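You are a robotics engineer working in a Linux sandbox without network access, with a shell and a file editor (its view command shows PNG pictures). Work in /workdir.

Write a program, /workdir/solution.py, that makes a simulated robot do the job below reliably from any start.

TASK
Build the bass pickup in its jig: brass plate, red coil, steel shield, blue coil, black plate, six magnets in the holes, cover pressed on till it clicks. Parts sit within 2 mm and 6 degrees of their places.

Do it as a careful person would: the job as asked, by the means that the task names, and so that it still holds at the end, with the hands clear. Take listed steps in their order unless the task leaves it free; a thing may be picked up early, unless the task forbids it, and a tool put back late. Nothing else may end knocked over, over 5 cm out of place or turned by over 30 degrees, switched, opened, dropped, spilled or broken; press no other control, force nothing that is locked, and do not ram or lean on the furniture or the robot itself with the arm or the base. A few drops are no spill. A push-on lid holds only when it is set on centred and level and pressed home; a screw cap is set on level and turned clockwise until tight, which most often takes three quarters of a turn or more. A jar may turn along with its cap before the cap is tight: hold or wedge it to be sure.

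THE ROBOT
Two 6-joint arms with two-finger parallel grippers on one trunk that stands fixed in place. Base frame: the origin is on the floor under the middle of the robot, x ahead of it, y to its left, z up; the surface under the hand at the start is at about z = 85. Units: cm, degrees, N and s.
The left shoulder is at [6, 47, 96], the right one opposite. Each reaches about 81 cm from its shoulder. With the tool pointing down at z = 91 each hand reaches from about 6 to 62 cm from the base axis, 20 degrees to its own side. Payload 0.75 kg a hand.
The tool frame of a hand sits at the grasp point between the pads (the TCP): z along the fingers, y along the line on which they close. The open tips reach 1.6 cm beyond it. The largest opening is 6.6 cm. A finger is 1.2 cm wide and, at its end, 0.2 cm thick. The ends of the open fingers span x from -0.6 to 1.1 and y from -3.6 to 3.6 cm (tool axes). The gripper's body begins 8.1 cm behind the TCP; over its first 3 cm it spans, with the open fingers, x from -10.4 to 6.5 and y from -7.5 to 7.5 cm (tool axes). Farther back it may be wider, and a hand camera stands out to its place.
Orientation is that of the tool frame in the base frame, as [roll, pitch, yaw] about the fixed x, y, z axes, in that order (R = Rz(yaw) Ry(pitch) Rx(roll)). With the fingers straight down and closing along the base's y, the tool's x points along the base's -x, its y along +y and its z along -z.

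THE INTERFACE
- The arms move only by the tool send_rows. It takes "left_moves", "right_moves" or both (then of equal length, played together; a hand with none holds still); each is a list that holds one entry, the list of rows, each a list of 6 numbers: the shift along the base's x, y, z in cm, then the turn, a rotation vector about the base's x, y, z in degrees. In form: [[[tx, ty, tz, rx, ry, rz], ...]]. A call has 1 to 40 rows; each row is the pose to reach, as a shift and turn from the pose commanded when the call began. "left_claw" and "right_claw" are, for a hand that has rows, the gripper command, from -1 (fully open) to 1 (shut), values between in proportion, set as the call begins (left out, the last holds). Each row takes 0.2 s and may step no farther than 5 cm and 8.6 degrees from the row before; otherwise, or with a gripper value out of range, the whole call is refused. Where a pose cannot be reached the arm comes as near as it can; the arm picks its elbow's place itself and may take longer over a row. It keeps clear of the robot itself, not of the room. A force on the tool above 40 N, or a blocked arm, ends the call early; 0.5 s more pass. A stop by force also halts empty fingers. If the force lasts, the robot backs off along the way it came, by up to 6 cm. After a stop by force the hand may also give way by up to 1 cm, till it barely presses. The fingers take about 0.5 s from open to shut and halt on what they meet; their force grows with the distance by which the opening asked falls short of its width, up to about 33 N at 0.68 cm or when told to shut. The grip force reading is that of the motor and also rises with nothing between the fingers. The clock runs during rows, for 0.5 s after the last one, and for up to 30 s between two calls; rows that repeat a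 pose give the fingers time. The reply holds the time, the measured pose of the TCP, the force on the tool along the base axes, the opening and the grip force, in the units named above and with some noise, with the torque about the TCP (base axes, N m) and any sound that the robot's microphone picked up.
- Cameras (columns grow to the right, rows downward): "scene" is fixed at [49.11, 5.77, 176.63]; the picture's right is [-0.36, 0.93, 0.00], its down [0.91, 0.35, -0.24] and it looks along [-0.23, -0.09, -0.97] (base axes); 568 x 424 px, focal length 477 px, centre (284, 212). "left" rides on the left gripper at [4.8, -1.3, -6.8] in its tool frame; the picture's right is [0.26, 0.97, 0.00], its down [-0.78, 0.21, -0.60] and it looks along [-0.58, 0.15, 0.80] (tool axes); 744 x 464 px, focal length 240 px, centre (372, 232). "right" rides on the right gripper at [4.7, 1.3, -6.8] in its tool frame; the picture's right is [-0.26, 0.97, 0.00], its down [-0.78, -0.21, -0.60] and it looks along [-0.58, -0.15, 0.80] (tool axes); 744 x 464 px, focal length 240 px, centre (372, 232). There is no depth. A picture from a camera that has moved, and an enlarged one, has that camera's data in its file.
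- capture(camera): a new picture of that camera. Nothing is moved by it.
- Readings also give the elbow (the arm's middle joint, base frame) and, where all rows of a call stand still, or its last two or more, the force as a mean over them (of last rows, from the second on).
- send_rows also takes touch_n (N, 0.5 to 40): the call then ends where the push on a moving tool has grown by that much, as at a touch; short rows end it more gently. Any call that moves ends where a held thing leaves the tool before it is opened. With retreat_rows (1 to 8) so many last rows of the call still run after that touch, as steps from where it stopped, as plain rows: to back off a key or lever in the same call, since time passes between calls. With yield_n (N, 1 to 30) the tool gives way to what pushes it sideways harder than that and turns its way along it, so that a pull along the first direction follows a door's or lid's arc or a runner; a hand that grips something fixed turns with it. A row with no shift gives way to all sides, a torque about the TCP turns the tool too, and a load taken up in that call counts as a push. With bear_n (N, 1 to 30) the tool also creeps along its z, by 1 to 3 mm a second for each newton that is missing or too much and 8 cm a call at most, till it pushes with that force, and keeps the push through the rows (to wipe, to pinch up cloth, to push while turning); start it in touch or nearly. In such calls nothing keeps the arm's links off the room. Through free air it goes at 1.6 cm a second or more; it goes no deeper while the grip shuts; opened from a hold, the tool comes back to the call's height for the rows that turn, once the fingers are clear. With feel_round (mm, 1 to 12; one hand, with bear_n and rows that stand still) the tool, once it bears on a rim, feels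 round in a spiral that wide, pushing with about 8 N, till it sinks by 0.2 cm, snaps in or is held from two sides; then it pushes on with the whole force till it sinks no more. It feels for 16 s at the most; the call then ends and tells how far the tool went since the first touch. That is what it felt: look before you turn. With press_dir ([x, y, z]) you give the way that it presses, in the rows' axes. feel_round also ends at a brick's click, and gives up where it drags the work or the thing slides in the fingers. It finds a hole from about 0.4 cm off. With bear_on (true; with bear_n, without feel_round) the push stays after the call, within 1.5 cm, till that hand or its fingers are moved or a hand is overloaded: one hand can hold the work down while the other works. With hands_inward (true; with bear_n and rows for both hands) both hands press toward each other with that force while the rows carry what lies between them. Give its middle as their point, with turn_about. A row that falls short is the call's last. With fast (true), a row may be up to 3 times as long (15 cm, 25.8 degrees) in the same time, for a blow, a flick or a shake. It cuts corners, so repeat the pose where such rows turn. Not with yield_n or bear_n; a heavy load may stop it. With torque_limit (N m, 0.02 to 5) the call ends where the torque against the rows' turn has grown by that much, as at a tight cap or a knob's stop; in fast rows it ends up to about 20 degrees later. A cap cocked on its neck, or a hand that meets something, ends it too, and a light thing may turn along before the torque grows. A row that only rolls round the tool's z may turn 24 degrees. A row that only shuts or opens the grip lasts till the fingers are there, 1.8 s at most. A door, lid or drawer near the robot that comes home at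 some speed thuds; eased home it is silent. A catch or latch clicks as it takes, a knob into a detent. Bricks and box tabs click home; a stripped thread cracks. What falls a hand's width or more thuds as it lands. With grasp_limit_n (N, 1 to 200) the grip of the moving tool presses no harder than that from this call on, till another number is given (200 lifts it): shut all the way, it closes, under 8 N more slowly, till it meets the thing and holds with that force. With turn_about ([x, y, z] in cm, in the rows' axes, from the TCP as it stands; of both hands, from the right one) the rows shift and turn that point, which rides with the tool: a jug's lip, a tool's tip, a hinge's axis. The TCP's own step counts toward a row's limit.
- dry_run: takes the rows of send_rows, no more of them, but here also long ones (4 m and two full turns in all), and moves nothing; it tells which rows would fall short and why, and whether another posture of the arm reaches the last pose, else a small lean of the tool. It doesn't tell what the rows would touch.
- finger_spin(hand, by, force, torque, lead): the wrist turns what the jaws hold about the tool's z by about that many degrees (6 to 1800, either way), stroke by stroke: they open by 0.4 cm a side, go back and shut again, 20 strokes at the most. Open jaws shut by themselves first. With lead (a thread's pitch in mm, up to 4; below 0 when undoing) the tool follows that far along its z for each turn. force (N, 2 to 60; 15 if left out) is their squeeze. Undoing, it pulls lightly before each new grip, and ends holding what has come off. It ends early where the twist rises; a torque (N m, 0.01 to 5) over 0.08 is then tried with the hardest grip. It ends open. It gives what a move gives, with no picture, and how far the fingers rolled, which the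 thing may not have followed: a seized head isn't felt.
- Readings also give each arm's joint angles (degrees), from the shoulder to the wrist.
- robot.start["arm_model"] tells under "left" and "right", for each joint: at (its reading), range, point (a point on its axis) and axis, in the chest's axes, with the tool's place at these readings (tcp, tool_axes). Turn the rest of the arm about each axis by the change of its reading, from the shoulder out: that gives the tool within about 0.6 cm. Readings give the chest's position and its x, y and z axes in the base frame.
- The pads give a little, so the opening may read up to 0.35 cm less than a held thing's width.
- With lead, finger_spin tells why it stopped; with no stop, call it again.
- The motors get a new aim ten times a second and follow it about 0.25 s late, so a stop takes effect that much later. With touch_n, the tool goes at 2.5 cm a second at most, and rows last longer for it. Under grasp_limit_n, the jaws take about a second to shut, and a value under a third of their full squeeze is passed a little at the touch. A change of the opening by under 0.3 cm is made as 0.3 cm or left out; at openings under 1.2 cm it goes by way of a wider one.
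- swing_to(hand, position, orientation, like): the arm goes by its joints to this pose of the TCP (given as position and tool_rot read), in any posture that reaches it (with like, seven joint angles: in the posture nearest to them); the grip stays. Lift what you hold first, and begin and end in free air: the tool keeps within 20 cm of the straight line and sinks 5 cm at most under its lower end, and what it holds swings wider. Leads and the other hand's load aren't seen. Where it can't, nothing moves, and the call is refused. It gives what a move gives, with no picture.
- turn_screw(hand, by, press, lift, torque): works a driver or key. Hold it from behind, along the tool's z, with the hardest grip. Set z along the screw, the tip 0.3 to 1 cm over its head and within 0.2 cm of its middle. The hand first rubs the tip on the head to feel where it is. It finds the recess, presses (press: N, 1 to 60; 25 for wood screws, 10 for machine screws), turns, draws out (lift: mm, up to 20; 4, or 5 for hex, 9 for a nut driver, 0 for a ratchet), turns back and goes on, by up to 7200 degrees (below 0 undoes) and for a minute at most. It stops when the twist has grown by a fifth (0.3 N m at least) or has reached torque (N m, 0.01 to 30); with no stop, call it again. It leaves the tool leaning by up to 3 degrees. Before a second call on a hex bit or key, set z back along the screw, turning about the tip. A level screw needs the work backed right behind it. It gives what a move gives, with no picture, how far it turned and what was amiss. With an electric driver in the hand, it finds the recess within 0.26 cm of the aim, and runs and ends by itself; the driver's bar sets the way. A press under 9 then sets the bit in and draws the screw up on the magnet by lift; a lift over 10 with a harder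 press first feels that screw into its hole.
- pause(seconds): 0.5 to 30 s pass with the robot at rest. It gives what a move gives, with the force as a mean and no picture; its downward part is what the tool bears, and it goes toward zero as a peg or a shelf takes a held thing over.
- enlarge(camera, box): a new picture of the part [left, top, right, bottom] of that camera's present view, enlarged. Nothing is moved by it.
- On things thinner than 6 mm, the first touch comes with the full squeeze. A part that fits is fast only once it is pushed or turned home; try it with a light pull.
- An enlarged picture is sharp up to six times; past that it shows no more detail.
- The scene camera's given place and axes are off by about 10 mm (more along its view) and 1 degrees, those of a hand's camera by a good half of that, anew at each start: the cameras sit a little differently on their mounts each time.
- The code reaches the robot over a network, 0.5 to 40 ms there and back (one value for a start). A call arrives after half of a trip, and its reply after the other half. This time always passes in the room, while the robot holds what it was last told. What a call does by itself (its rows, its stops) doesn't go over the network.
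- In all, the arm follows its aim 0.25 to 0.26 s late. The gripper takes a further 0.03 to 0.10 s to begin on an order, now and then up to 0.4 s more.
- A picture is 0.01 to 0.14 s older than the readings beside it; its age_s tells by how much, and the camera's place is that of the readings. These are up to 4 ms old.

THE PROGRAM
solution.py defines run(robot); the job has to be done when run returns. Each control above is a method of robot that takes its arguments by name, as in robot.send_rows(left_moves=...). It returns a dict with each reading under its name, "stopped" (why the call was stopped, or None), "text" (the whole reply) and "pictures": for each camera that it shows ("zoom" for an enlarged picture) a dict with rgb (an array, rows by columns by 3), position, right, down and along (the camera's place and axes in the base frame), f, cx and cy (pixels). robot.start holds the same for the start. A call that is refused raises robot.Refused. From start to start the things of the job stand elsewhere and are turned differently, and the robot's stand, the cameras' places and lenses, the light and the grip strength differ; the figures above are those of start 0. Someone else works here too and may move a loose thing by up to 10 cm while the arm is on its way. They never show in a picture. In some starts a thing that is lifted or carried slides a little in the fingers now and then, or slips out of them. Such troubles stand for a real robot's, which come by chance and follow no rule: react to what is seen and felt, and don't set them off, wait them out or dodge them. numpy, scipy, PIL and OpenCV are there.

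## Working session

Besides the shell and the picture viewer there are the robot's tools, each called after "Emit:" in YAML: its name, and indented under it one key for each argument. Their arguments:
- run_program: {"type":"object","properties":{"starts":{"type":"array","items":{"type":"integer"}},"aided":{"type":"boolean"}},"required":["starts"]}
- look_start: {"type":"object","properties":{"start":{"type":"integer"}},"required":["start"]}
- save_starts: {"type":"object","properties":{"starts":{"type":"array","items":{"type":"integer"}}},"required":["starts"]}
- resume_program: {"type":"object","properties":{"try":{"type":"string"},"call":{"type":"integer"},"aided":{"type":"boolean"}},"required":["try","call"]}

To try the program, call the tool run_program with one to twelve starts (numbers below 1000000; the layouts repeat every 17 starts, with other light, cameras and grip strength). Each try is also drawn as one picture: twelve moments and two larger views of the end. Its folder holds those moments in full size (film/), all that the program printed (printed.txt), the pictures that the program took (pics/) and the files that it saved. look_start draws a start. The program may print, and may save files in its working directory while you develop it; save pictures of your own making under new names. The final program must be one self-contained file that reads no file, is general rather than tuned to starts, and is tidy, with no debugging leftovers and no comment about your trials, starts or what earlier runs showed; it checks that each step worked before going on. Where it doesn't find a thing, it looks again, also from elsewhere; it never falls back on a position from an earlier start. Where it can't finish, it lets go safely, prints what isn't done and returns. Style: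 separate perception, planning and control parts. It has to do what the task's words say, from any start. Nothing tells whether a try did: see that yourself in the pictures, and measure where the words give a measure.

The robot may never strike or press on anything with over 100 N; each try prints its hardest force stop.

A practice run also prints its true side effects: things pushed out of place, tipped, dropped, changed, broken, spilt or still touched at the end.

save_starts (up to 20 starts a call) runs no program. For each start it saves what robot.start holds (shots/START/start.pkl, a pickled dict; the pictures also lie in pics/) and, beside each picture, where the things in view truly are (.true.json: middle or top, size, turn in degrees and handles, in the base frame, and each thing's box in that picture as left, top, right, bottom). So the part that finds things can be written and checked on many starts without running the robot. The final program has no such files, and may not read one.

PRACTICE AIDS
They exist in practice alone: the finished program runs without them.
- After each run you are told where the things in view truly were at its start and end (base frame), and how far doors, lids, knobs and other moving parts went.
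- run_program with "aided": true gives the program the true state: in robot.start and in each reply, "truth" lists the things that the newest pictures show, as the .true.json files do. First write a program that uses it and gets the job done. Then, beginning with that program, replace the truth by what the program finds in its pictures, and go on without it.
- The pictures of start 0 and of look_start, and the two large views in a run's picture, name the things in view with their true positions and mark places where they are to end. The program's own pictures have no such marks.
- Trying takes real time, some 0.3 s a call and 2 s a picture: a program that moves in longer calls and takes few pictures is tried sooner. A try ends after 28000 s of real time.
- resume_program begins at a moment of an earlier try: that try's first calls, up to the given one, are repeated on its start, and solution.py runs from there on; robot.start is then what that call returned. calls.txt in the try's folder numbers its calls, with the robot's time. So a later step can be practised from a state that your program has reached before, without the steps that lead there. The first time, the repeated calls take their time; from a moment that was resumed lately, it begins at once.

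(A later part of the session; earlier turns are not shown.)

Emit:
run_program:
  starts: [168,169,170,171,172,173,174,175,176,177,178,179]
  aided: true

```text
start 168: the program ran to its end; ended at 576 s after 420 calls; force stops 0; side effects: none; picture: runs/036_start168/film.png
truly, at the start (base frame, cm): brass plate middle [42.3, 12.4, 87.7], turned 1.0 degrees; red coil middle [42.6, -0.4, 86.8], turned 1.0 degrees; steel shield middle [42.8, -6.6, 86.4], turned 1.0 degrees; blue coil middle [42.1, 18.8, 86.8], turned 1.0 degrees; black plate middle [42.5, 5.8, 86.4], turned 1.0 degrees; pole magnet middle [26.1, -5.7, 86.9], turned -94.0 degrees; pole magnet middle [25.9, -9.7, 86.9], turned -94.0 degrees; pole magnet middle [25.6, -13.7, 86.9], turned -94.0 degrees; pole magnet middle [29.9, -6.0, 86.9], turned -94.0 degrees; pole magnet middle [29.7, -10.0, 86.9], turned -94.0 degrees; pole magnet middle [29.4, -14.0, 86.9], turned -94.0 degrees; pickup cover middle [42.0, 25.4, 87.6], turned 1.0 degrees; magnet rack middle [27.8, -9.9, 85.7], turned -94.0 degrees; pickup parts rack middle [42.4, 9.2, 85.6], turned -89.0 degrees; felt buffing block middle [58.0, -8.0, 86.5], turned -78.0 degrees; wax tin lid middle [60.0, -18.0, 87.9], turned -90.0 degrees
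truly, at the end (base frame, cm): brass plate middle [29.6, 9.0, 87.8], turned -90.0 degrees; black plate middle [29.6, 9.0, 89.2], turned -90.0 degrees; pole magnet middle [29.6, 13.2, 88.3], turned -84.0 degrees; pole magnet middle [29.6, 9.8, 88.3], turned -89.0 degrees; pole magnet middle [29.6, 6.4, 88.3], turned -90.0 degrees; pole magnet middle [29.6, 11.5, 88.3], turned -85.0 degrees; pole magnet middle [29.6, 8.1, 88.3], turned -86.0 degrees; pole magnet middle [29.6, 4.7, 88.3], turned -57.0 degrees; pickup cover middle [29.6, 9.0, 88.3], turned -90.0 degrees; magnet rack middle [27.6, -10.1, 85.7], turned -94.0 degrees; pickup parts rack middle [42.4, 9.2, 85.6], turned -88.0 degrees
c417 The pickup is built.
 bra:o red:o ste:xo blu:o bla:o mag:o mag:o mag:o mag:xo mag:o mag:o cov:o

start 169: the program ran to its end; ended at 571 s after 424 calls; force stops 0; side effects: none; picture: runs/036_start169/film.png
truly, at the start (base frame, cm): brass plate middle [47.9, 2.8, 87.7], turned 2.0 degrees; red coil middle [48.3, -10.0, 86.8], turned 2.0 degrees; steel shield middle [48.5, -16.2, 86.4], turned 2.0 degrees; blue coil middle [47.7, 9.2, 86.8], turned 2.0 degrees; black plate middle [48.1, -3.8, 86.4], turned 2.0 degrees; pole magnet middle [32.5, -11.4, 86.9], turned -89.0 degrees; pole magnet middle [32.6, -15.4, 86.9], turned -89.0 degrees; pole magnet middle [32.7, -19.4, 86.9], turned -89.0 degrees; pole magnet middle [36.3, -11.3, 86.9], turned -89.0 degrees; pole magnet middle [36.4, -15.3, 86.9], turned -89.0 degrees; pole magnet middle [36.5, -19.3, 86.9], turned -89.0 degrees; pickup cover middle [47.5, 15.8, 87.6], turned 2.0 degrees; magnet rack middle [34.5, -15.3, 85.7], turned -89.0 degrees; pickup parts rack middle [48.0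, -0.4, 85.6], turned -88.0 degrees; sanding block middle [63.0, -1.0, 86.5], turned -10.0 degrees; felt buffing block middle [63.0, -13.0, 86.5], turned -78.0 degrees
truly, at the end (base frame, cm): brass plate middle [34.6, 4.0, 87.8], turned -90.0 degrees; black plate middle [34.6, 3.9, 89.2], turned 90.0 degrees; pole magnet middle [34.7, 6.5, 88.3], turned -76.0 degrees; pole magnet middle [34.6, 3.1, 88.3], turned -76.0 degrees; pole magnet middle [34.6, -0.3, 88.3], turned -79.0 degrees; pole magnet middle [34.6, 8.2, 88.3], turned -77.0 degrees; pole magnet middle [34.6, 4.8, 88.3], turned -77.0 degrees; pole magnet middle [34.6, 1.4, 88.3], turned -70.0 degrees; pickup cover middle [34.6, 4.0, 88.3], turned -90.0 degrees; magnet rack middle [34.4, -15.4, 85.7], turned -88.0 degrees
c421 The pickup is built.
 bra:o red:o ste:xo blu:o bla:o mag:o mag:o mag:o mag:o mag:o mag:o cov:o

start 170: the program ran to its end; ended at 548 s after 391 calls; force stops 0; side effects: none; picture: runs/036_start170/film.png
truly, at the start (base frame, cm): brass plate middle [48.1, 5.5, 87.7], turned 1.0 degrees; red coil middle [48.2, -7.3, 86.8], turned 1.0 degrees; steel shield middle [48.3, -13.5, 86.4], turned 1.0 degrees; blue coil middle [48.1, 11.9, 86.8], turned 1.0 degrees; black plate middle [48.2, -1.1, 86.4], turned 1.0 degrees; pole magnet middle [33.2, -12.6, 86.9], turned -90.0 degrees; pole magnet middle [33.2, -16.6, 86.9], turned -90.0 degrees; pole magnet middle [33.2, -20.6, 86.9], turned -90.0 degrees; pole magnet middle [37.0, -12.6, 86.9], turned -90.0 degrees; pole magnet middle [37.0, -16.6, 86.9], turned -90.0 degrees; pole magnet middle [37.0, -20.6, 86.9], turned -90.0 degrees; pickup cover middle [48.0, 18.5, 87.6], turned 1.0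 degrees; magnet rack middle [35.1, -16.6, 85.7], turned -90.0 degrees; pickup parts rack middle [48.1, 2.3, 85.6], turned -89.0 degrees; sanding block middle [63.0, -1.0, 86.5], turned -10.0 degrees; felt buffing block middle [63.0, -13.0, 86.5], turned -78.0 degrees
truly, at the end (base frame, cm): brass plate middle [34.6, 4.0, 87.8], turned -90.0 degrees; black plate middle [34.6, 3.9, 89.2], turned 90.0 degrees; pole magnet middle [34.6, 6.5, 88.3], turned -77.0 degrees; pole magnet middle [34.6, 3.1, 88.3], turned -75.0 degrees; pole magnet middle [34.6, -0.3, 88.3], turned -84.0 degrees; pole magnet middle [34.6, 8.2, 88.3], turned -74.0 degrees; pole magnet middle [34.6, 4.8, 88.3], turned -79.0 degrees; pole magnet middle [34.6, 1.4, 88.3], turned -76.0 degrees; pickup cover middle [34.6, 4.0, 88.3], turned -89.0 degrees; magnet rack middle [34.9, -16.9, 85.7], turned -90.0 degrees
c388 The pickup is built.
 bra:o red:o ste:o blu:o bla:o mag:o mag:o mag:o mag:o mag:o mag:o cov:o

start 171: the program ran to its end; ended at 573 s after 395 calls; force stops 0; side effects: none; picture: runs/036_start171/film.png
truly, at the start (base frame, cm): brass plate middle [47.8, 1.3, 87.7], turned -2.0 degrees; red coil middle [47.4, -11.5, 86.8], turned -2.0 degrees; steel shield middle [47.1, -17.7, 86.4], turned -2.0 degrees; blue coil middle [48.1, 7.7, 86.8], turned -2.0 degrees; black plate middle [47.6, -5.3, 86.4], turned -2.0 degrees; pole magnet middle [31.3, -19.0, 86.9], turned -80.0 degrees; pole magnet middle [31.9, -23.0, 86.9], turned -80.0 degrees; pole magnet middle [32.6, -26.9, 86.9], turned -80.0 degrees; pole magnet middle [35.0, -18.4, 86.9], turned -80.0 degrees; pole magnet middle [35.7, -22.3, 86.9], turned -80.0 degrees; pole magnet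 middle [36.3, -26.3, 86.9], turned -80.0 degrees; pickup cover middle [48.3, 14.3, 87.6], turned -2.0 degrees; magnet rack middle [33.8, -22.7, 85.7], turned -80.0 degrees; pickup parts rack middle [47.7, -1.9, 85.6], turned -92.0 degrees; sanding block middle [63.0, -11.0, 86.5], turned -10.0 degrees
truly, at the end (base frame, cm): brass plate middle [34.6, -6.0, 87.8], turned -90.0 degrees; black plate middle [34.6, -6.0, 89.2], turned 90.0 degrees; pole magnet middle [34.6, -3.4, 88.3], turned -76.0 degrees; pole magnet middle [34.6, -6.8, 88.3], turned -69.0 degrees; pole magnet middle [34.6, -10.2, 88.3], turned -61.0 degrees; pole magnet middle [34.6, -1.7, 88.3], turned -68.0 degrees; pole magnet middle [34.6, -5.1, 88.3], turned -61.0 degrees; pole magnet middle [34.6, -8.5, 88.3], turned -59.0 degrees; pickup cover middle [34.6, -6.0, 88.3], turned -90.0 degrees; magnet rack middle [33.5, -23.0, 85.7], turned -80.0 degrees; wax tin lid middle [65.0, -33.0, 87.9], turned -90.0 degrees; wax tin middle [65.0, -33.0, 86.4], turned -90.0 degrees
c392 The pickup is built.
 bra:o red:o ste:o blu:o bla:o mag:o mag:o mag:o mag:o mag:o mag:o cov:o

start 172: the program ran to its end; ended at 1149 s after 557 calls; force stops 0; side effects: none; picture: runs/036_start172/film.png
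truly, at the start (base frame, cm): brass plate middle [41.7, 6.0, 87.7], turned 0.0 degrees; red coil middle [41.7, -6.8, 86.8], turned 0.0 degrees; steel shield middle [41.8, -13.0, 86.4], turned 0.0 degrees; blue coil middle [41.6, 12.4, 86.8], turned 0.0 degrees; black plate middle [41.7, -0.6, 86.4], turned 0.0 degrees; pole magnet middle [26.6, -9.2, 86.9], turned -93.0 degrees; pole magnet middle [26.4, -13.2, 86.9], turned -93.0 degrees; pole magnet middle [26.2, -17.2, 86.9], turned -93.0 degrees; pole magnet middle [30.4, -9.4, 86.9], turned -93.0 degrees; pole magnet middle [30.2, -13.4, 86.9], turned -93.0 degrees; pole magnet middle [30.0, -17.4, 86.9], turned -93.0 degrees; pickup cover middle [41.6, 19.0, 87.6], turned 0.0 degrees; magnet rack middle [28.3, -13.3, 85.7], turned -93.0 degrees; pickup parts rack middle [41.7, 2.8, 85.6], turned -90.0 degrees; felt buffing block middle [58.0, -13.0, 86.5], turned -78.0 degrees; sanding block middle [58.0, -1.0, 86.5], turned -10.0 degrees
truly, at the end (base frame, cm): brass plate middle [29.6, 4.0, 87.8], turned -90.0 degrees; black plate middle [29.6, 4.0, 89.2], turned 90.0 degrees; pole magnet middle [29.6, 8.2, 88.3], turned -90.0 degrees; pole magnet middle [29.6, 4.8, 88.3], turned -86.0 degrees; pole magnet middle [29.6, 1.4, 88.3], turned -94.0 degrees; pole magnet middle [29.6, 6.5, 88.3], turned -82.0 degrees; pole magnet middle [29.6, 3.1, 88.3], turned -82.0 degrees; pole magnet middle [29.6, -0.3, 88.3], turned -78.0 degrees; pickup cover middle [29.6, 4.0, 88.3], turned -90.0 degrees; magnet rack middle [28.1, -13.5, 85.7], turned -93.0 degrees; wax tin lid middle [60.0, -23.0, 87.9], turned -90.0 degrees; wax tin middle [60.0, -23.0, 86.4], turned -90.0 degrees
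truly, parts that move: sixth string tuning key turns from 0 (shut) to 360 (open) degrees: 0 at the start, 0 to 0 on the way, 0 at the end
c40 Trying again, as the left hand was stopped: stopped in row 11 (left hand): the held thing left the tool; the commanded pose is now the measured one.
c66 Trying again, as the brass plate is not to be found.
c90 Trying again, as the brass plate is not to be found.
c114 Trying again, as the brass plate is not to be found.
c138 Trying again, as the brass plate is not to be found.
c162 Trying again, as the brass plate is not to be found.
c554 The pickup is built.
 bra: bra:o red:o ste:o blu:o bla:o mag:o mag:o mag:o mag:o mag:o mag:o cov:o

start 173: the program ran to its end; ended at 634 s after 465 calls; force stops 0; side effects: none; picture: runs/036_start173/film.png
truly, at the start (base frame, cm): brass plate middle [47.4, 5.8, 87.7], turned 1.0 degrees; red coil middle [47.6, -7.0, 86.8], turned 1.0 degrees; steel shield middle [47.6, -13.2, 86.4], turned 1.0 degrees; blue coil middle [47.4, 12.2, 86.8], turned 1.0 degrees; black plate middle [47.5, -0.8, 86.4], turned 1.0 degrees; pole magnet middle [32.2, -9.9, 86.9], turned -81.0 degrees; pole magnet middle [32.8, -13.8, 86.9], turned -81.0 degrees; pole magnet middle [33.4, -17.8, 86.9], turned -81.0 degrees; pole magnet middle [36.0, -9.3, 86.9], turned -81.0 degrees; pole magnet middle [36.6, -13.3, 86.9], turned -81.0 degrees; pole magnet middle [37.2, -17.2, 86.9], turned -81.0 degrees; pickup cover middle [47.3, 18.8, 87.6], turned 1.0 degrees; magnet rack middle [34.7, -13.6, 85.7], turned -81.0 degrees; pickup parts rack middle [47.5, 2.6, 85.6], turned -89.0 degrees; sanding block middle [63.0, 4.0, 86.5], turned -10.0 degrees; felt buffing block middle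 [63.0, -8.0, 86.5], turned -78.0 degrees
truly, at the end (base frame, cm): brass plate middle [34.6, 9.0, 87.8], turned -90.0 degrees; black plate middle [34.6, 8.9, 89.2], turned 90.0 degrees; pole magnet middle [34.6, 11.5, 88.3], turned -67.0 degrees; pole magnet middle [34.6, 8.1, 88.3], turned -76.0 degrees; pole magnet middle [34.6, 4.7, 88.3], turned -74.0 degrees; pole magnet middle [34.6, 13.2, 88.3], turned -69.0 degrees; pole magnet middle [34.6, 9.8, 88.3], turned -67.0 degrees; pole magnet middle [34.6, 6.4, 88.3], turned -62.0 degrees; pickup cover middle [34.6, 9.0, 88.3], turned -90.0 degrees; magnet rack middle [34.4, -13.9, 85.7], turned -83.0 degrees
c462 The pickup is built.
 bra:o red:xo ste:o blu:o bla:o mag:o mag:xo mag:o mag:o mag:o mag:o cov:o

start 174: the program ran to its end; ended at 582 s after 430 calls; force stops 0; side effects: none; picture: runs/036_start174/film.png
truly, at the start (base frame, cm): brass plate middle [47.5, 6.2, 87.7], turned -2.0 degrees; red coil middle [47.0, -6.5, 86.8], turned -2.0 degrees; steel shield middle [46.8, -12.7, 86.4], turned -2.0 degrees; blue coil middle [47.7, 12.6, 86.8], turned -2.0 degrees; black plate middle [47.2, -0.3, 86.4], turned -2.0 degrees; pole magnet middle [31.4, -19.5, 86.9], turned -94.0 degrees; pole magnet middle [31.2, -23.5, 86.9], turned -94.0 degrees; pole magnet middle [30.9, -27.5, 86.9], turned -94.0 degrees; pole magnet middle [35.2, -19.7, 86.9], turned -94.0 degrees; pole magnet middle [35.0, -23.7, 86.9], turned -94.0 degrees; pole magnet middle [34.7, -27.7, 86.9], turned -94.0 degrees; pickup cover middle [48.0, 19.2, 87.6], turned -2.0 degrees; magnet rack middle [33.1, -23.6, 85.7], turned -94.0 degrees; pickup parts rack middle [47.4, 3.1, 85.6], turned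 -92.0 degrees; felt buffing block middle [63.0, -18.0, 86.5], turned -78.0 degrees; wax tin lid middle [65.0, -28.0, 87.9], turned -90.0 degrees
truly, at the end (base frame, cm): brass plate middle [34.6, -1.0, 87.8], turned -90.0 degrees; black plate middle [34.6, -1.0, 89.2], turned -90.0 degrees; pole magnet middle [34.6, 3.3, 88.3], turned -83.0 degrees; pole magnet middle [34.7, -0.1, 88.3], turned -66.0 degrees; pole magnet middle [34.6, -3.5, 88.3], turned -75.0 degrees; pole magnet middle [34.6, 1.6, 88.3], turned -77.0 degrees; pole magnet middle [34.6, -1.8, 88.3], turned -74.0 degrees; pole magnet middle [34.6, -5.2, 88.3], turned -79.0 degrees; pickup cover middle [34.6, -1.0, 88.3], turned -90.0 degrees; magnet rack middle [32.9, -23.5, 85.7], turned -93.0 degrees; wax tin lid middle [65.0, -28.0, 87.9], turned -90.0 degrees; wax tin middle [65.0, -28.0, 86.4], turned -90.0 degrees
c427 The pickup is built.
 bra:o red:o ste:o blu:o bla:o mag:o mag:o mag:o mag:o mag:o mag:o cov:o

start 175: the program ran to its end; ended at 572 s after 411 calls; force stops 0; side effects: none; picture: runs/036_start175/film.png
truly, at the start (base frame, cm): brass plate middle [42.4, 1.9, 87.7], turned -1.0 degrees; red coil middle [42.2, -10.9, 86.8], turned -1.0 degrees; steel shield middle [42.1, -17.1, 86.4], turned -1.0 degrees; blue coil middle [42.5, 8.3, 86.8], turned -1.0 degrees; black plate middle [42.3, -4.7, 86.4], turned -1.0 degrees; pole magnet middle [28.1, -16.1, 86.9], turned -105.0 degrees; pole magnet middle [27.1, -19.9, 86.9], turned -105.0 degrees; pole magnet middle [26.0, -23.8, 86.9], turned -105.0 degrees; pole magnet middle [31.8, -17.0, 86.9], turned -105.0 degrees; pole magnet middle [30.7, -20.9, 86.9], turned -105.0 degrees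; pole magnet middle [29.7, -24.8, 86.9], turned -105.0 degrees; pickup cover middle [42.6, 14.9, 87.6], turned -1.0 degrees; magnet rack middle [28.9, -20.4, 85.7], turned -105.0 degrees; pickup parts rack middle [42.3, -1.3, 85.6], turned -91.0 degrees; sanding block middle [58.0, -6.0, 86.5], turned -10.0 degrees; felt buffing block middle [58.0, -18.0, 86.5], turned -78.0 degrees
truly, at the end (base frame, cm): brass plate middle [29.6, -1.0, 87.8], turned -90.0 degrees; black plate middle [29.6, -0.9, 89.2], turned 90.0 degrees; pole magnet middle [29.7, 3.3, 88.3], turned -96.0 degrees; pole magnet middle [29.6, -0.1, 88.3], turned -97.0 degrees; pole magnet middle [29.6, -3.5, 88.3], turned -93.0 degrees; pole magnet middle [29.7, 1.6, 88.3], turned -89.0 degrees; pole magnet middle [29.6, -1.8, 88.3], turned -89.0 degrees; pole magnet middle [29.6, -5.2, 88.3], turned -84.0 degrees; pickup cover middle [29.6, -1.0, 88.3], turned -90.0 degrees; magnet rack middle [28.7, -20.7, 85.7], turned -105.0 degrees; wax tin lid middle [60.0, -28.0, 87.9], turned -90.0 degrees; wax tin middle [60.0, -28.0, 86.4], turned -90.0 degrees; felt buffing block middle [58.0, -18.0, 86.5], turned -78.0 degrees
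c408 The pickup is built.
 bra:o red:o ste:o blu:o bla:o mag:o mag:o mag:o mag:o mag:o mag:o cov:o

start 176: the program ran to its end; ended at 615 s after 447 calls; force stops 0; side effects: none; picture: runs/036_start176/film.png
truly, at the start (base frame, cm): brass plate middle [47.4, 0.6, 87.7], turned -1.0 degrees; red coil middle [47.1, -12.2, 86.8], turned -1.0 degrees; steel shield middle [47.0, -18.4, 86.4], turned -1.0 degrees; blue coil middle [47.5, 7.0, 86.8], turned -1.0 degrees; black plate middle [47.2, -6.0, 86.4], turned -1.0 degrees; pole magnet middle [33.1, -14.3, 86.9], turned -97.0 degrees; pole magnet middle [32.6, -18.2, 86.9], turned -97.0 degrees; pole magnet middle [32.1, -22.2, 86.9], turned -97.0 degrees; pole magnet middle [36.9, -14.7, 86.9], turned -97.0 degrees; pole magnet middle [36.4, -18.7, 86.9], turned -97.0 degrees; pole magnet middle [35.9, -22.7, 86.9], turned -97.0 degrees; pickup cover middle [47.6, 13.6, 87.6], turned -1.0 degrees; magnet rack middle [34.5, -18.5, 85.7], turned -97.0 degrees; pickup parts rack middle [47.3, -2.6, 85.6], turned -91.0 degrees; felt buffing block middle [63.0, -18.0, 86.5], turned -78.0 degrees; sanding block middle [63.0, -6.0, 86.5], turned -10.0 degrees
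truly, at the end (base frame, cm): brass plate middle [34.6, -1.0, 87.8], turned -90.0 degrees; black plate middle [34.6, -0.9, 89.2], turned 90.0 degrees; pole magnet middle [34.6, 3.3, 88.3], turned -88.0 degrees; pole magnet middle [34.6, -0.1, 88.3], turned -84.0 degrees; pole magnet middle [34.6, -3.5, 88.3], turned -83.0 degrees; pole magnet middle [34.6, 1.6, 88.3], turned -81.0 degrees; pole magnet middle [34.6, -1.8, 88.3], turned -83.0 degrees; pole magnet middle [34.6, -5.2, 88.3], turned -79.0 degrees; pickup cover middle [34.6, -1.0, 88.3], turned -90.0 degrees; magnet rack middle [34.2, -18.9, 85.7], turned -97.0 degrees; wax tin lid middle [65.0, -28.0, 87.9], turned -90.0 degrees
c444 The pickup is built.
 bra:o red:o ste:o blu:o bla:o mag:o mag:o mag:o mag:o mag:xo mag:o cov:o

start 177: the program ran to its end; ended at 570 s after 420 calls; force stops 0; side effects: none; picture: runs/036_start177/film.png
truly, at the start (base frame, cm): brass plate middle [42.8, 16.9, 87.7], turned 2.0 degrees; red coil middle [43.2, 4.1, 86.8], turned 2.0 degrees; steel shield middle [43.5, -2.1, 86.4], turned 2.0 degrees; blue coil middle [42.6, 23.3, 86.8], turned 2.0 degrees; black plate middle [43.0, 10.3, 86.4], turned 2.0 degrees; pole magnet middle [27.4, -8.0, 86.9], turned -89.0 degrees; pole magnet middle [27.5, -12.0, 86.9], turned -89.0 degrees; pole magnet middle [27.5, -16.0, 86.9], turned -89.0 degrees; pole magnet middle [31.2, -7.9, 86.9], turned -89.0 degrees; pole magnet middle [31.3, -11.9, 86.9], turned -89.0 degrees; pole magnet middle [31.3, -15.9, 86.9], turned -89.0 degrees; pickup cover middle [42.4, 29.9, 87.6], turned 2.0 degrees; magnet rack middle [29.4, -12.0, 85.7], turned -89.0 degrees; pickup parts rack middle [42.9,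 13.7, 85.6], turned -88.0 degrees; felt buffing block middle [58.0, -8.0, 86.5], turned -78.0 degrees; maple test block middle [68.0, 26.0, 86.5], turned -90.0 degrees
truly, at the end (base frame, cm): black plate middle [29.6, 9.0, 89.2], turned -90.0 degrees; pole magnet middle [29.6, 11.5, 88.3], turned -76.0 degrees; pole magnet middle [29.6, 8.1, 88.3], turned -75.0 degrees; pole magnet middle [29.6, 4.7, 88.3], turned -72.0 degrees; pole magnet middle [29.6, 13.2, 88.3], turned -60.0 degrees; pole magnet middle [29.6, 9.8, 88.3], turned -70.0 degrees; pole magnet middle [29.6, 6.4, 88.3], turned -73.0 degrees; pickup cover middle [29.6, 9.0, 88.3], turned -90.0 degrees; pickup parts rack middle [42.9, 13.7, 85.6], turned -88.0 degrees; magnet rack middle [29.2, -12.2, 85.7], turned -90.0 degrees
c417 The pickup is built.
 bra:o red:o ste:o blu:xo bla:o mag:o mag:o mag:o mag:o mag:xo mag:o cov:o

start 178: the program ran to its end; ended at 361 s after 155 calls; force stops 0; side effects: none; picture: runs/036_start178/film.png
truly, at the start (base frame, cm): brass plate middle [47.4, 6.8, 87.7], turned 0.0 degrees; red coil middle [47.3, -6.0, 86.8], turned 0.0 degrees; steel shield middle [47.3, -12.2, 86.4], turned 0.0 degrees; blue coil middle [47.4, 13.2, 86.8], turned 0.0 degrees; black plate middle [47.3, 0.2, 86.4], turned 0.0 degrees; pole magnet middle [32.5, -3.9, 86.9], turned -94.0 degrees; pole magnet middle [32.2, -7.9, 86.9], turned -94.0 degrees; pole magnet middle [31.9, -11.9, 86.9], turned -94.0 degrees; pole magnet middle [36.3, -4.2, 86.9], turned -94.0 degrees; pole magnet middle [36.0, -8.2, 86.9], turned -94.0 degrees; pole magnet middle [35.7, -12.2, 86.9], turned -94.0 degrees; pickup cover middle [47.5, 19.8, 87.6], turned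 0.0 degrees; magnet rack middle [34.1, -8.1, 85.7], turned -94.0 degrees; pickup parts rack middle [47.4, 3.6, 85.6], turned -90.0 degrees; felt buffing block middle [63.0, -8.0, 86.5], turned -78.0 degrees; sanding block middle [63.0, 4.0, 86.5], turned -10.0 degrees
truly, at the end (base frame, cm): brass plate middle [40.2, 10.3, 86.9], turned -90.0 degrees; red coil middle [47.3, -6.0, 86.8], turned 0.0 degrees; steel shield middle [47.3, -12.2, 86.4], turned 0.0 degrees; blue coil middle [49.2, 13.4, 86.8], turned -1.0 degrees; black plate middle [47.4, 0.2, 86.4], turned 0.0 degrees; pole magnet middle [32.5, -3.9, 86.9], turned -94.0 degrees; pole magnet middle [32.2, -7.9, 86.9], turned -94.0 degrees; pole magnet middle [31.9, -11.9, 86.9], turned -94.0 degrees; pole magnet middle [36.3, -4.2, 86.9], turned -94.0 degrees; pole magnet middle [36.0, -8.2, 86.9], turned -94.0 degrees; pole magnet middle [35.7, -12.2, 86.9], turned -94.0 degrees; pickup cover middle [47.5, 19.8, 87.6], turned 0.0 degrees; magnet rack middle [34.1, -8.1, 85.7], turned -94.0 degrees
c34 Trying again, as the left hand was stopped: stopped in row 16 (left hand): the held thing left the tool; the commanded pose is now the measured one.
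c60 Trying again, as the brass plate is not to be found.
c92 Trying again, as the fingers do not get down beside the brass plate.
c103 Trying again, as the fingers do not get down beside the brass plate.
c113 Trying again, as the fingers do not get down beside the brass plate.
c126 Trying again, as the fingers do not get down beside the brass plate.
c139 Trying again, as the fingers do not get down beside the brass plate.
c152 Trying again, as the fingers do not get down beside the brass plate.
c152 Giving up, as 8 attempts at one step failed. Not done: brass plate, red coil, steel shield, blue coil, black plate, magnet, magnet, magnet, magnet, magnet, magnet, cover, pressing the cover home.
 bra:

start 179: the program ran to its end; ended at 608 s after 448 calls; force stops 0; side effects: none; picture: runs/036_start179/film.png
truly, at the start (base frame, cm): brass plate middle [47.8, 8.0, 87.7], turned -1.0 degrees; red coil middle [47.6, -4.8, 86.8], turned -1.0 degrees; steel shield middle [47.5, -11.0, 86.4], turned -1.0 degrees; blue coil middle [47.9, 14.4, 86.8], turned -1.0 degrees; black plate middle [47.7, 1.4, 86.4], turned -1.0 degrees; pole magnet middle [32.2, -6.1, 86.9], turned -91.0 degrees; pole magnet middle [32.1, -10.1, 86.9], turned -91.0 degrees; pole magnet middle [32.0, -14.1, 86.9], turned -91.0 degrees; pole magnet middle [36.0, -6.2, 86.9], turned -91.0 degrees; pole magnet middle [35.9, -10.2, 86.9], turned -91.0 degrees; pole magnet middle [35.8, -14.2, 86.9], turned -91.0 degrees; pickup cover middle [48.0, 21.0, 87.6], turned -1.0 degrees; magnet rack middle [34.0, -10.2, 85.7], turned -91.0 degrees; pickup parts rack middle [47.7, 4.8, 85.6], turned -91.0 degrees; felt buffing block middle [63.0, -8.0, 86.5], turned -78.0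 degrees; wax tin lid middle [65.0, -18.0, 87.9], turned -90.0 degrees
truly, at the end (base frame, cm): brass plate middle [34.6, 9.0, 87.8], turned -90.0 degrees; black plate middle [34.6, 9.0, 89.2], turned -90.0 degrees; pole magnet middle [34.6, 13.2, 88.3], turned -77.0 degrees; pole magnet middle [34.7, 9.8, 88.3], turned -71.0 degrees; pole magnet middle [34.7, 6.4, 88.3], turned -73.0 degrees; pole magnet middle [34.6, 11.5, 88.3], turned -81.0 degrees; pole magnet middle [34.6, 8.1, 88.3], turned -77.0 degrees; pole magnet middle [34.6, 4.7, 88.3], turned -77.0 degrees; pickup cover middle [34.6, 9.0, 88.3], turned -90.0 degrees; magnet rack middle [33.9, -10.2, 85.7], turned -91.0 degrees
c445 The pickup is built.
 bra:o red:o ste:xxo blu:o bla:o mag:o mag:o mag:o mag:o mag:o mag:xo cov:o
```

```bash
cd /workdir && ls && wc -l src/*.py && ls runs | tail -30 && cat dev/build.sh
```

```text
__pycache__
dev
pics
runs
shots
solution.py
src
src_bak18
src_bak19
src_bak21
src_bak23
src_bak28
src_bak31
src_bak35
start0
   89 src/a_geo.py
  164 src/b_shapes.py
  314 src/c_vision.py
  172 src/d_scene.py
  137 src/e_eye.py
  139 src/e_stock.py
  139 src/f_plan.py
  249 src/g_arm.py
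  244 src/h_hand.py
  199 src/i_job.py
 1846 total
032_start159
033_start160
033_start161
033_start162
033_start163
033_start164
033_start170007
033_start17014
033_start340008
033_start34010
033_start510009
033_start680010
033_start850011
034_start162
035_start162
035_start165
035_start166
035_start167
036_start168
036_start169
036_start170
036_start171
036_start172
036_start173
036_start174
036_start175
036_start176
036_start177
036_start178
036_start179
#!/bin/bash
# usage: dev/build.sh [extra files appended]
cd /workdir; cat src/*.py "$@" > solution.py; python -m py_compile solution.py && wc -l solution.py
```

```bash
cd /workdir && cat src/i_job.py
```

```text
# ======================================================================================
# The job.
# ======================================================================================

LAYERS = ('brass plate', 'red coil', 'steel shield', 'blue coil', 'black plate')
ATTEMPTS = 8


class Job:
    def __init__(self, robot):
        self.robot = robot
        self.stock = Stock()
        self.hands = {side: Hand(robot, side, self.stock) for side in ('left', 'right')}
        self.hand = None      # the one that is over the bench
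        self.overhead = None  # the scene camera's corrected pose
        self.vantages = []
        self.to_do = [*LAYERS, *['magnet'] * len(HOLES), 'cover', 'pressing the cover home']

    @property
    def shoulders(self):
        return {side: hand.arm.shoulder for side, hand in self.hands.items()}

    def use(self, side):
        """Leave the room over the bench to this hand, or to none."""
        if self.hand not in (None, self.hands.get(side)):
            self.hand.travel(self.hand.parking(), opening=FULL_OPENING)
        self.hand = self.hands.get(side)
        return self.hand

    def survey(self):
        """Find what is missing with the scene camera, then check it all and search on with the hands' cameras."""
        stock, sights, searched = self.stock, [], 0
        self.use(None)
        scene = View(self.robot.capture(camera='scene')['pictures']['scene'])
        stock.proven = {thing for thing in stock.things if not thing.loose}
        first = 'jig' not in stock.named
        stock.guess_missing(scene, scene.camera if first else self.overhead)
        if first:
            self.overhead = stock.gauge(scene)
            self.vantages = plan_vantages(stock.named.values())
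        for count, (side, vantage) in enumerate(self.vantages, 1):
            hand = self.use(side)
            hand.travel(vantage)
            if hand.look():
                sights.append((hand.eye.view, hand.eye.camera))
                stock.review(*sights[-1])
            if count >= 4:
                stock.prove_missing(sights[searched:])
                searched = len(sights)
                if not stock.unproven:
                    break
        if not first and self.to_do[0] in stock.unproven:
            stock.prove_on_jig(sights, self.to_do[0])
        stock.conclude(sights)

    def seat(self, name, along=0.0):
        return self.stock.stack @ pose([along, 0, HANDLING[name].level])

    def locate(self, name):
        """The loose part of that name; the steel shield is known only beside the black plate."""
        stock = self.stock
        needed = {'magnet': ['magnet rack'], 'steel shield': GREYS}.get(name, [name])
        if not set(stock.named) >= {'jig', *needed}:
            self.survey()
        for other in ('jig', *needed):
            if other not in stock.named:
                raise Trouble(f'the {other} is not to be found')
        if name != 'magnet':
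            return stock.named[name]
        if not stock.magnets:
            stock.add(stock.named['magnet rack'])
        return max(stock.magnets, key=lambda magnet: magnet.frame[1, 3])

    def inspect(self, thing, seat):
        """Look at a thing that should now lie in its seat; tells whether it does."""
        eye, handling, magnet = self.hand.eye, HANDLING[thing.name], thing.name == 'magnet'
        thing.frame, thing.doubt = seat, RELEASED
        self.hand.look(thing)
        if thing.support < (0.55 if magnet else 0.7):
            eye.look_closer(thing, [raised(seat, handling.entry / 2)], self.stock.things)
        heights = end_heights(thing.frame, thing.shape, seat)
        aside = norm(difference(thing.frame, seat)[:2])
        if heights.mean() < -0.25 or magnet and aside > PITCH / 2 or miscoloured(eye.view, eye.camera, thing):
            thing.support = 0.0  # these were the edges of what lies below it or beside it
        if self.stock.jig_astray or not thing.shown or aside > 0.25 or heights.max() > handling.proud:
            return False
        others = [other for other in self.stock.things if other is not thing]
        thing.frame = place_thing(eye.view, eye.camera, Thing(thing.name, seat, ROUGH / 6), others).frame
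        return True

    def verify(self, thing, seat_of, grip):
        """Inspect a thing from one side after another, until it is seen to lie in its seat."""
        for vantage in plan_inspections(seat_of(), grip):
            self.use(grip.side).travel(vantage, opening=FULL_OPENING)
            if self.inspect(thing, seat_of()):
                return True
        return False

    def press(self, thing, forces):
        magnet = thing.name == 'magnet'
        grip = plan_grip([thing.frame], [(0, 0, thing.shape.blocks[0][1][2])], self.shoulders, magnet)
        opening = 0.0 if magnet else thing.shape.size[1] - 1.1
        return self.use(grip.side).press(spun(thing.frame, grip.take_yaw) @ grip.hold, opening, forces)

    def bed_in(self, thing, seat_of, grip):
        """See to it that a thing just let go lies in its seat, with a light push where it hangs."""
        seated = self.inspect(thing, seat_of())
        self.hand.withdraw()
        seated = seated or self.verify(thing, seat_of, grip)
        for force in HANDLING[thing.name].pushes:
            if not seated and thing.name == 'magnet':  # it is hard to see, and may stand at any depth in its hole
                thing.frame = raised(seat_of(), HANDLING['magnet'].entry)
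            elif seated or not thing.shown:
                break
            self.press(thing, [force])
            seated = self.verify(thing, seat_of, grip)
        if not thing.shown:
            raise Missing(thing)
        if not seated:
            raise Trouble(f'the {thing.name} did not settle in its place')
        self.stock.build_in(thing, seat_of())

    def install(self, name, along):
        thing = self.locate(name)
        grip = plan_transfer(thing, self.seat(name, along), self.shoulders)
        hand = self.use(grip.side)

        def seat_of():
            return spun(self.seat(name, along), grip.seat_yaw)

        hand.take(thing, grip)
        try:
            hand.insert(seat_of, HANDLING[name])
        except Trouble:
            if hand.holding or not covers(self.stock.named['jig'], hand.eye.held_frame[:3, 3]):
                raise
        self.bed_in(hand.release(), seat_of, grip)

    def close_cover(self):
        cover = self.stock.built[-1]
        if not self.press(cover, [16, 24, 30]):
            raise Trouble('the cover did not click')

    def recover(self, trouble):
        """Empty the hand, and drop the beliefs that the trouble has put in doubt."""
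        if self.hand:
            self.hand.clear()
        if isinstance(trouble, Missing):
            self.stock.lose(trouble.thing)
        if isinstance(trouble, Lost):
            self.use(None)
            self.stock.forget()
            for hand in self.hands.values():
                hand.arm.calibration.distrust()

    def persist(self, step, *arguments):
        """Carry out the next step, making a fresh start whenever it goes wrong."""
        last_trouble = None
        for _ in range(ATTEMPTS):
            try:
                self.recover(last_trouble)
                step(*arguments)
                self.to_do.pop(0)
                return
            except Trouble as trouble:
                print(f'Trying again, as {trouble}.')
                last_trouble = trouble
        raise Trouble(f'{ATTEMPTS} attempts at one step failed')

    def build(self):
        for hand in self.hands.values():
            hand.calibrate()
        for name in LAYERS:
            self.persist(self.install, name, 0.0)
        for along in sorted(HOLES, key=lambda along: -self.seat('magnet', along)[1, 3]):
            self.persist(self.install, 'magnet', along)
        self.persist(self.install, 'cover', 0.0)
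        self.persist(self.close_cover)

    def stand_back(self):
        for anywhere in (False, True, True):
            try:
                if self.hand:
                    self.hand.clear(anywhere)
                self.use(None)
            except Trouble as trouble:
                print(f'The hand is not clear yet, as {trouble}.')


def run(robot):
    job = Job(robot)
    try:
        job.build()
        print('The pickup is built.')
    except Trouble as trouble:
        print(f"Giving up, as {trouble}. Not done: {', '.join(job.to_do)}.")
    job.stand_back()
```

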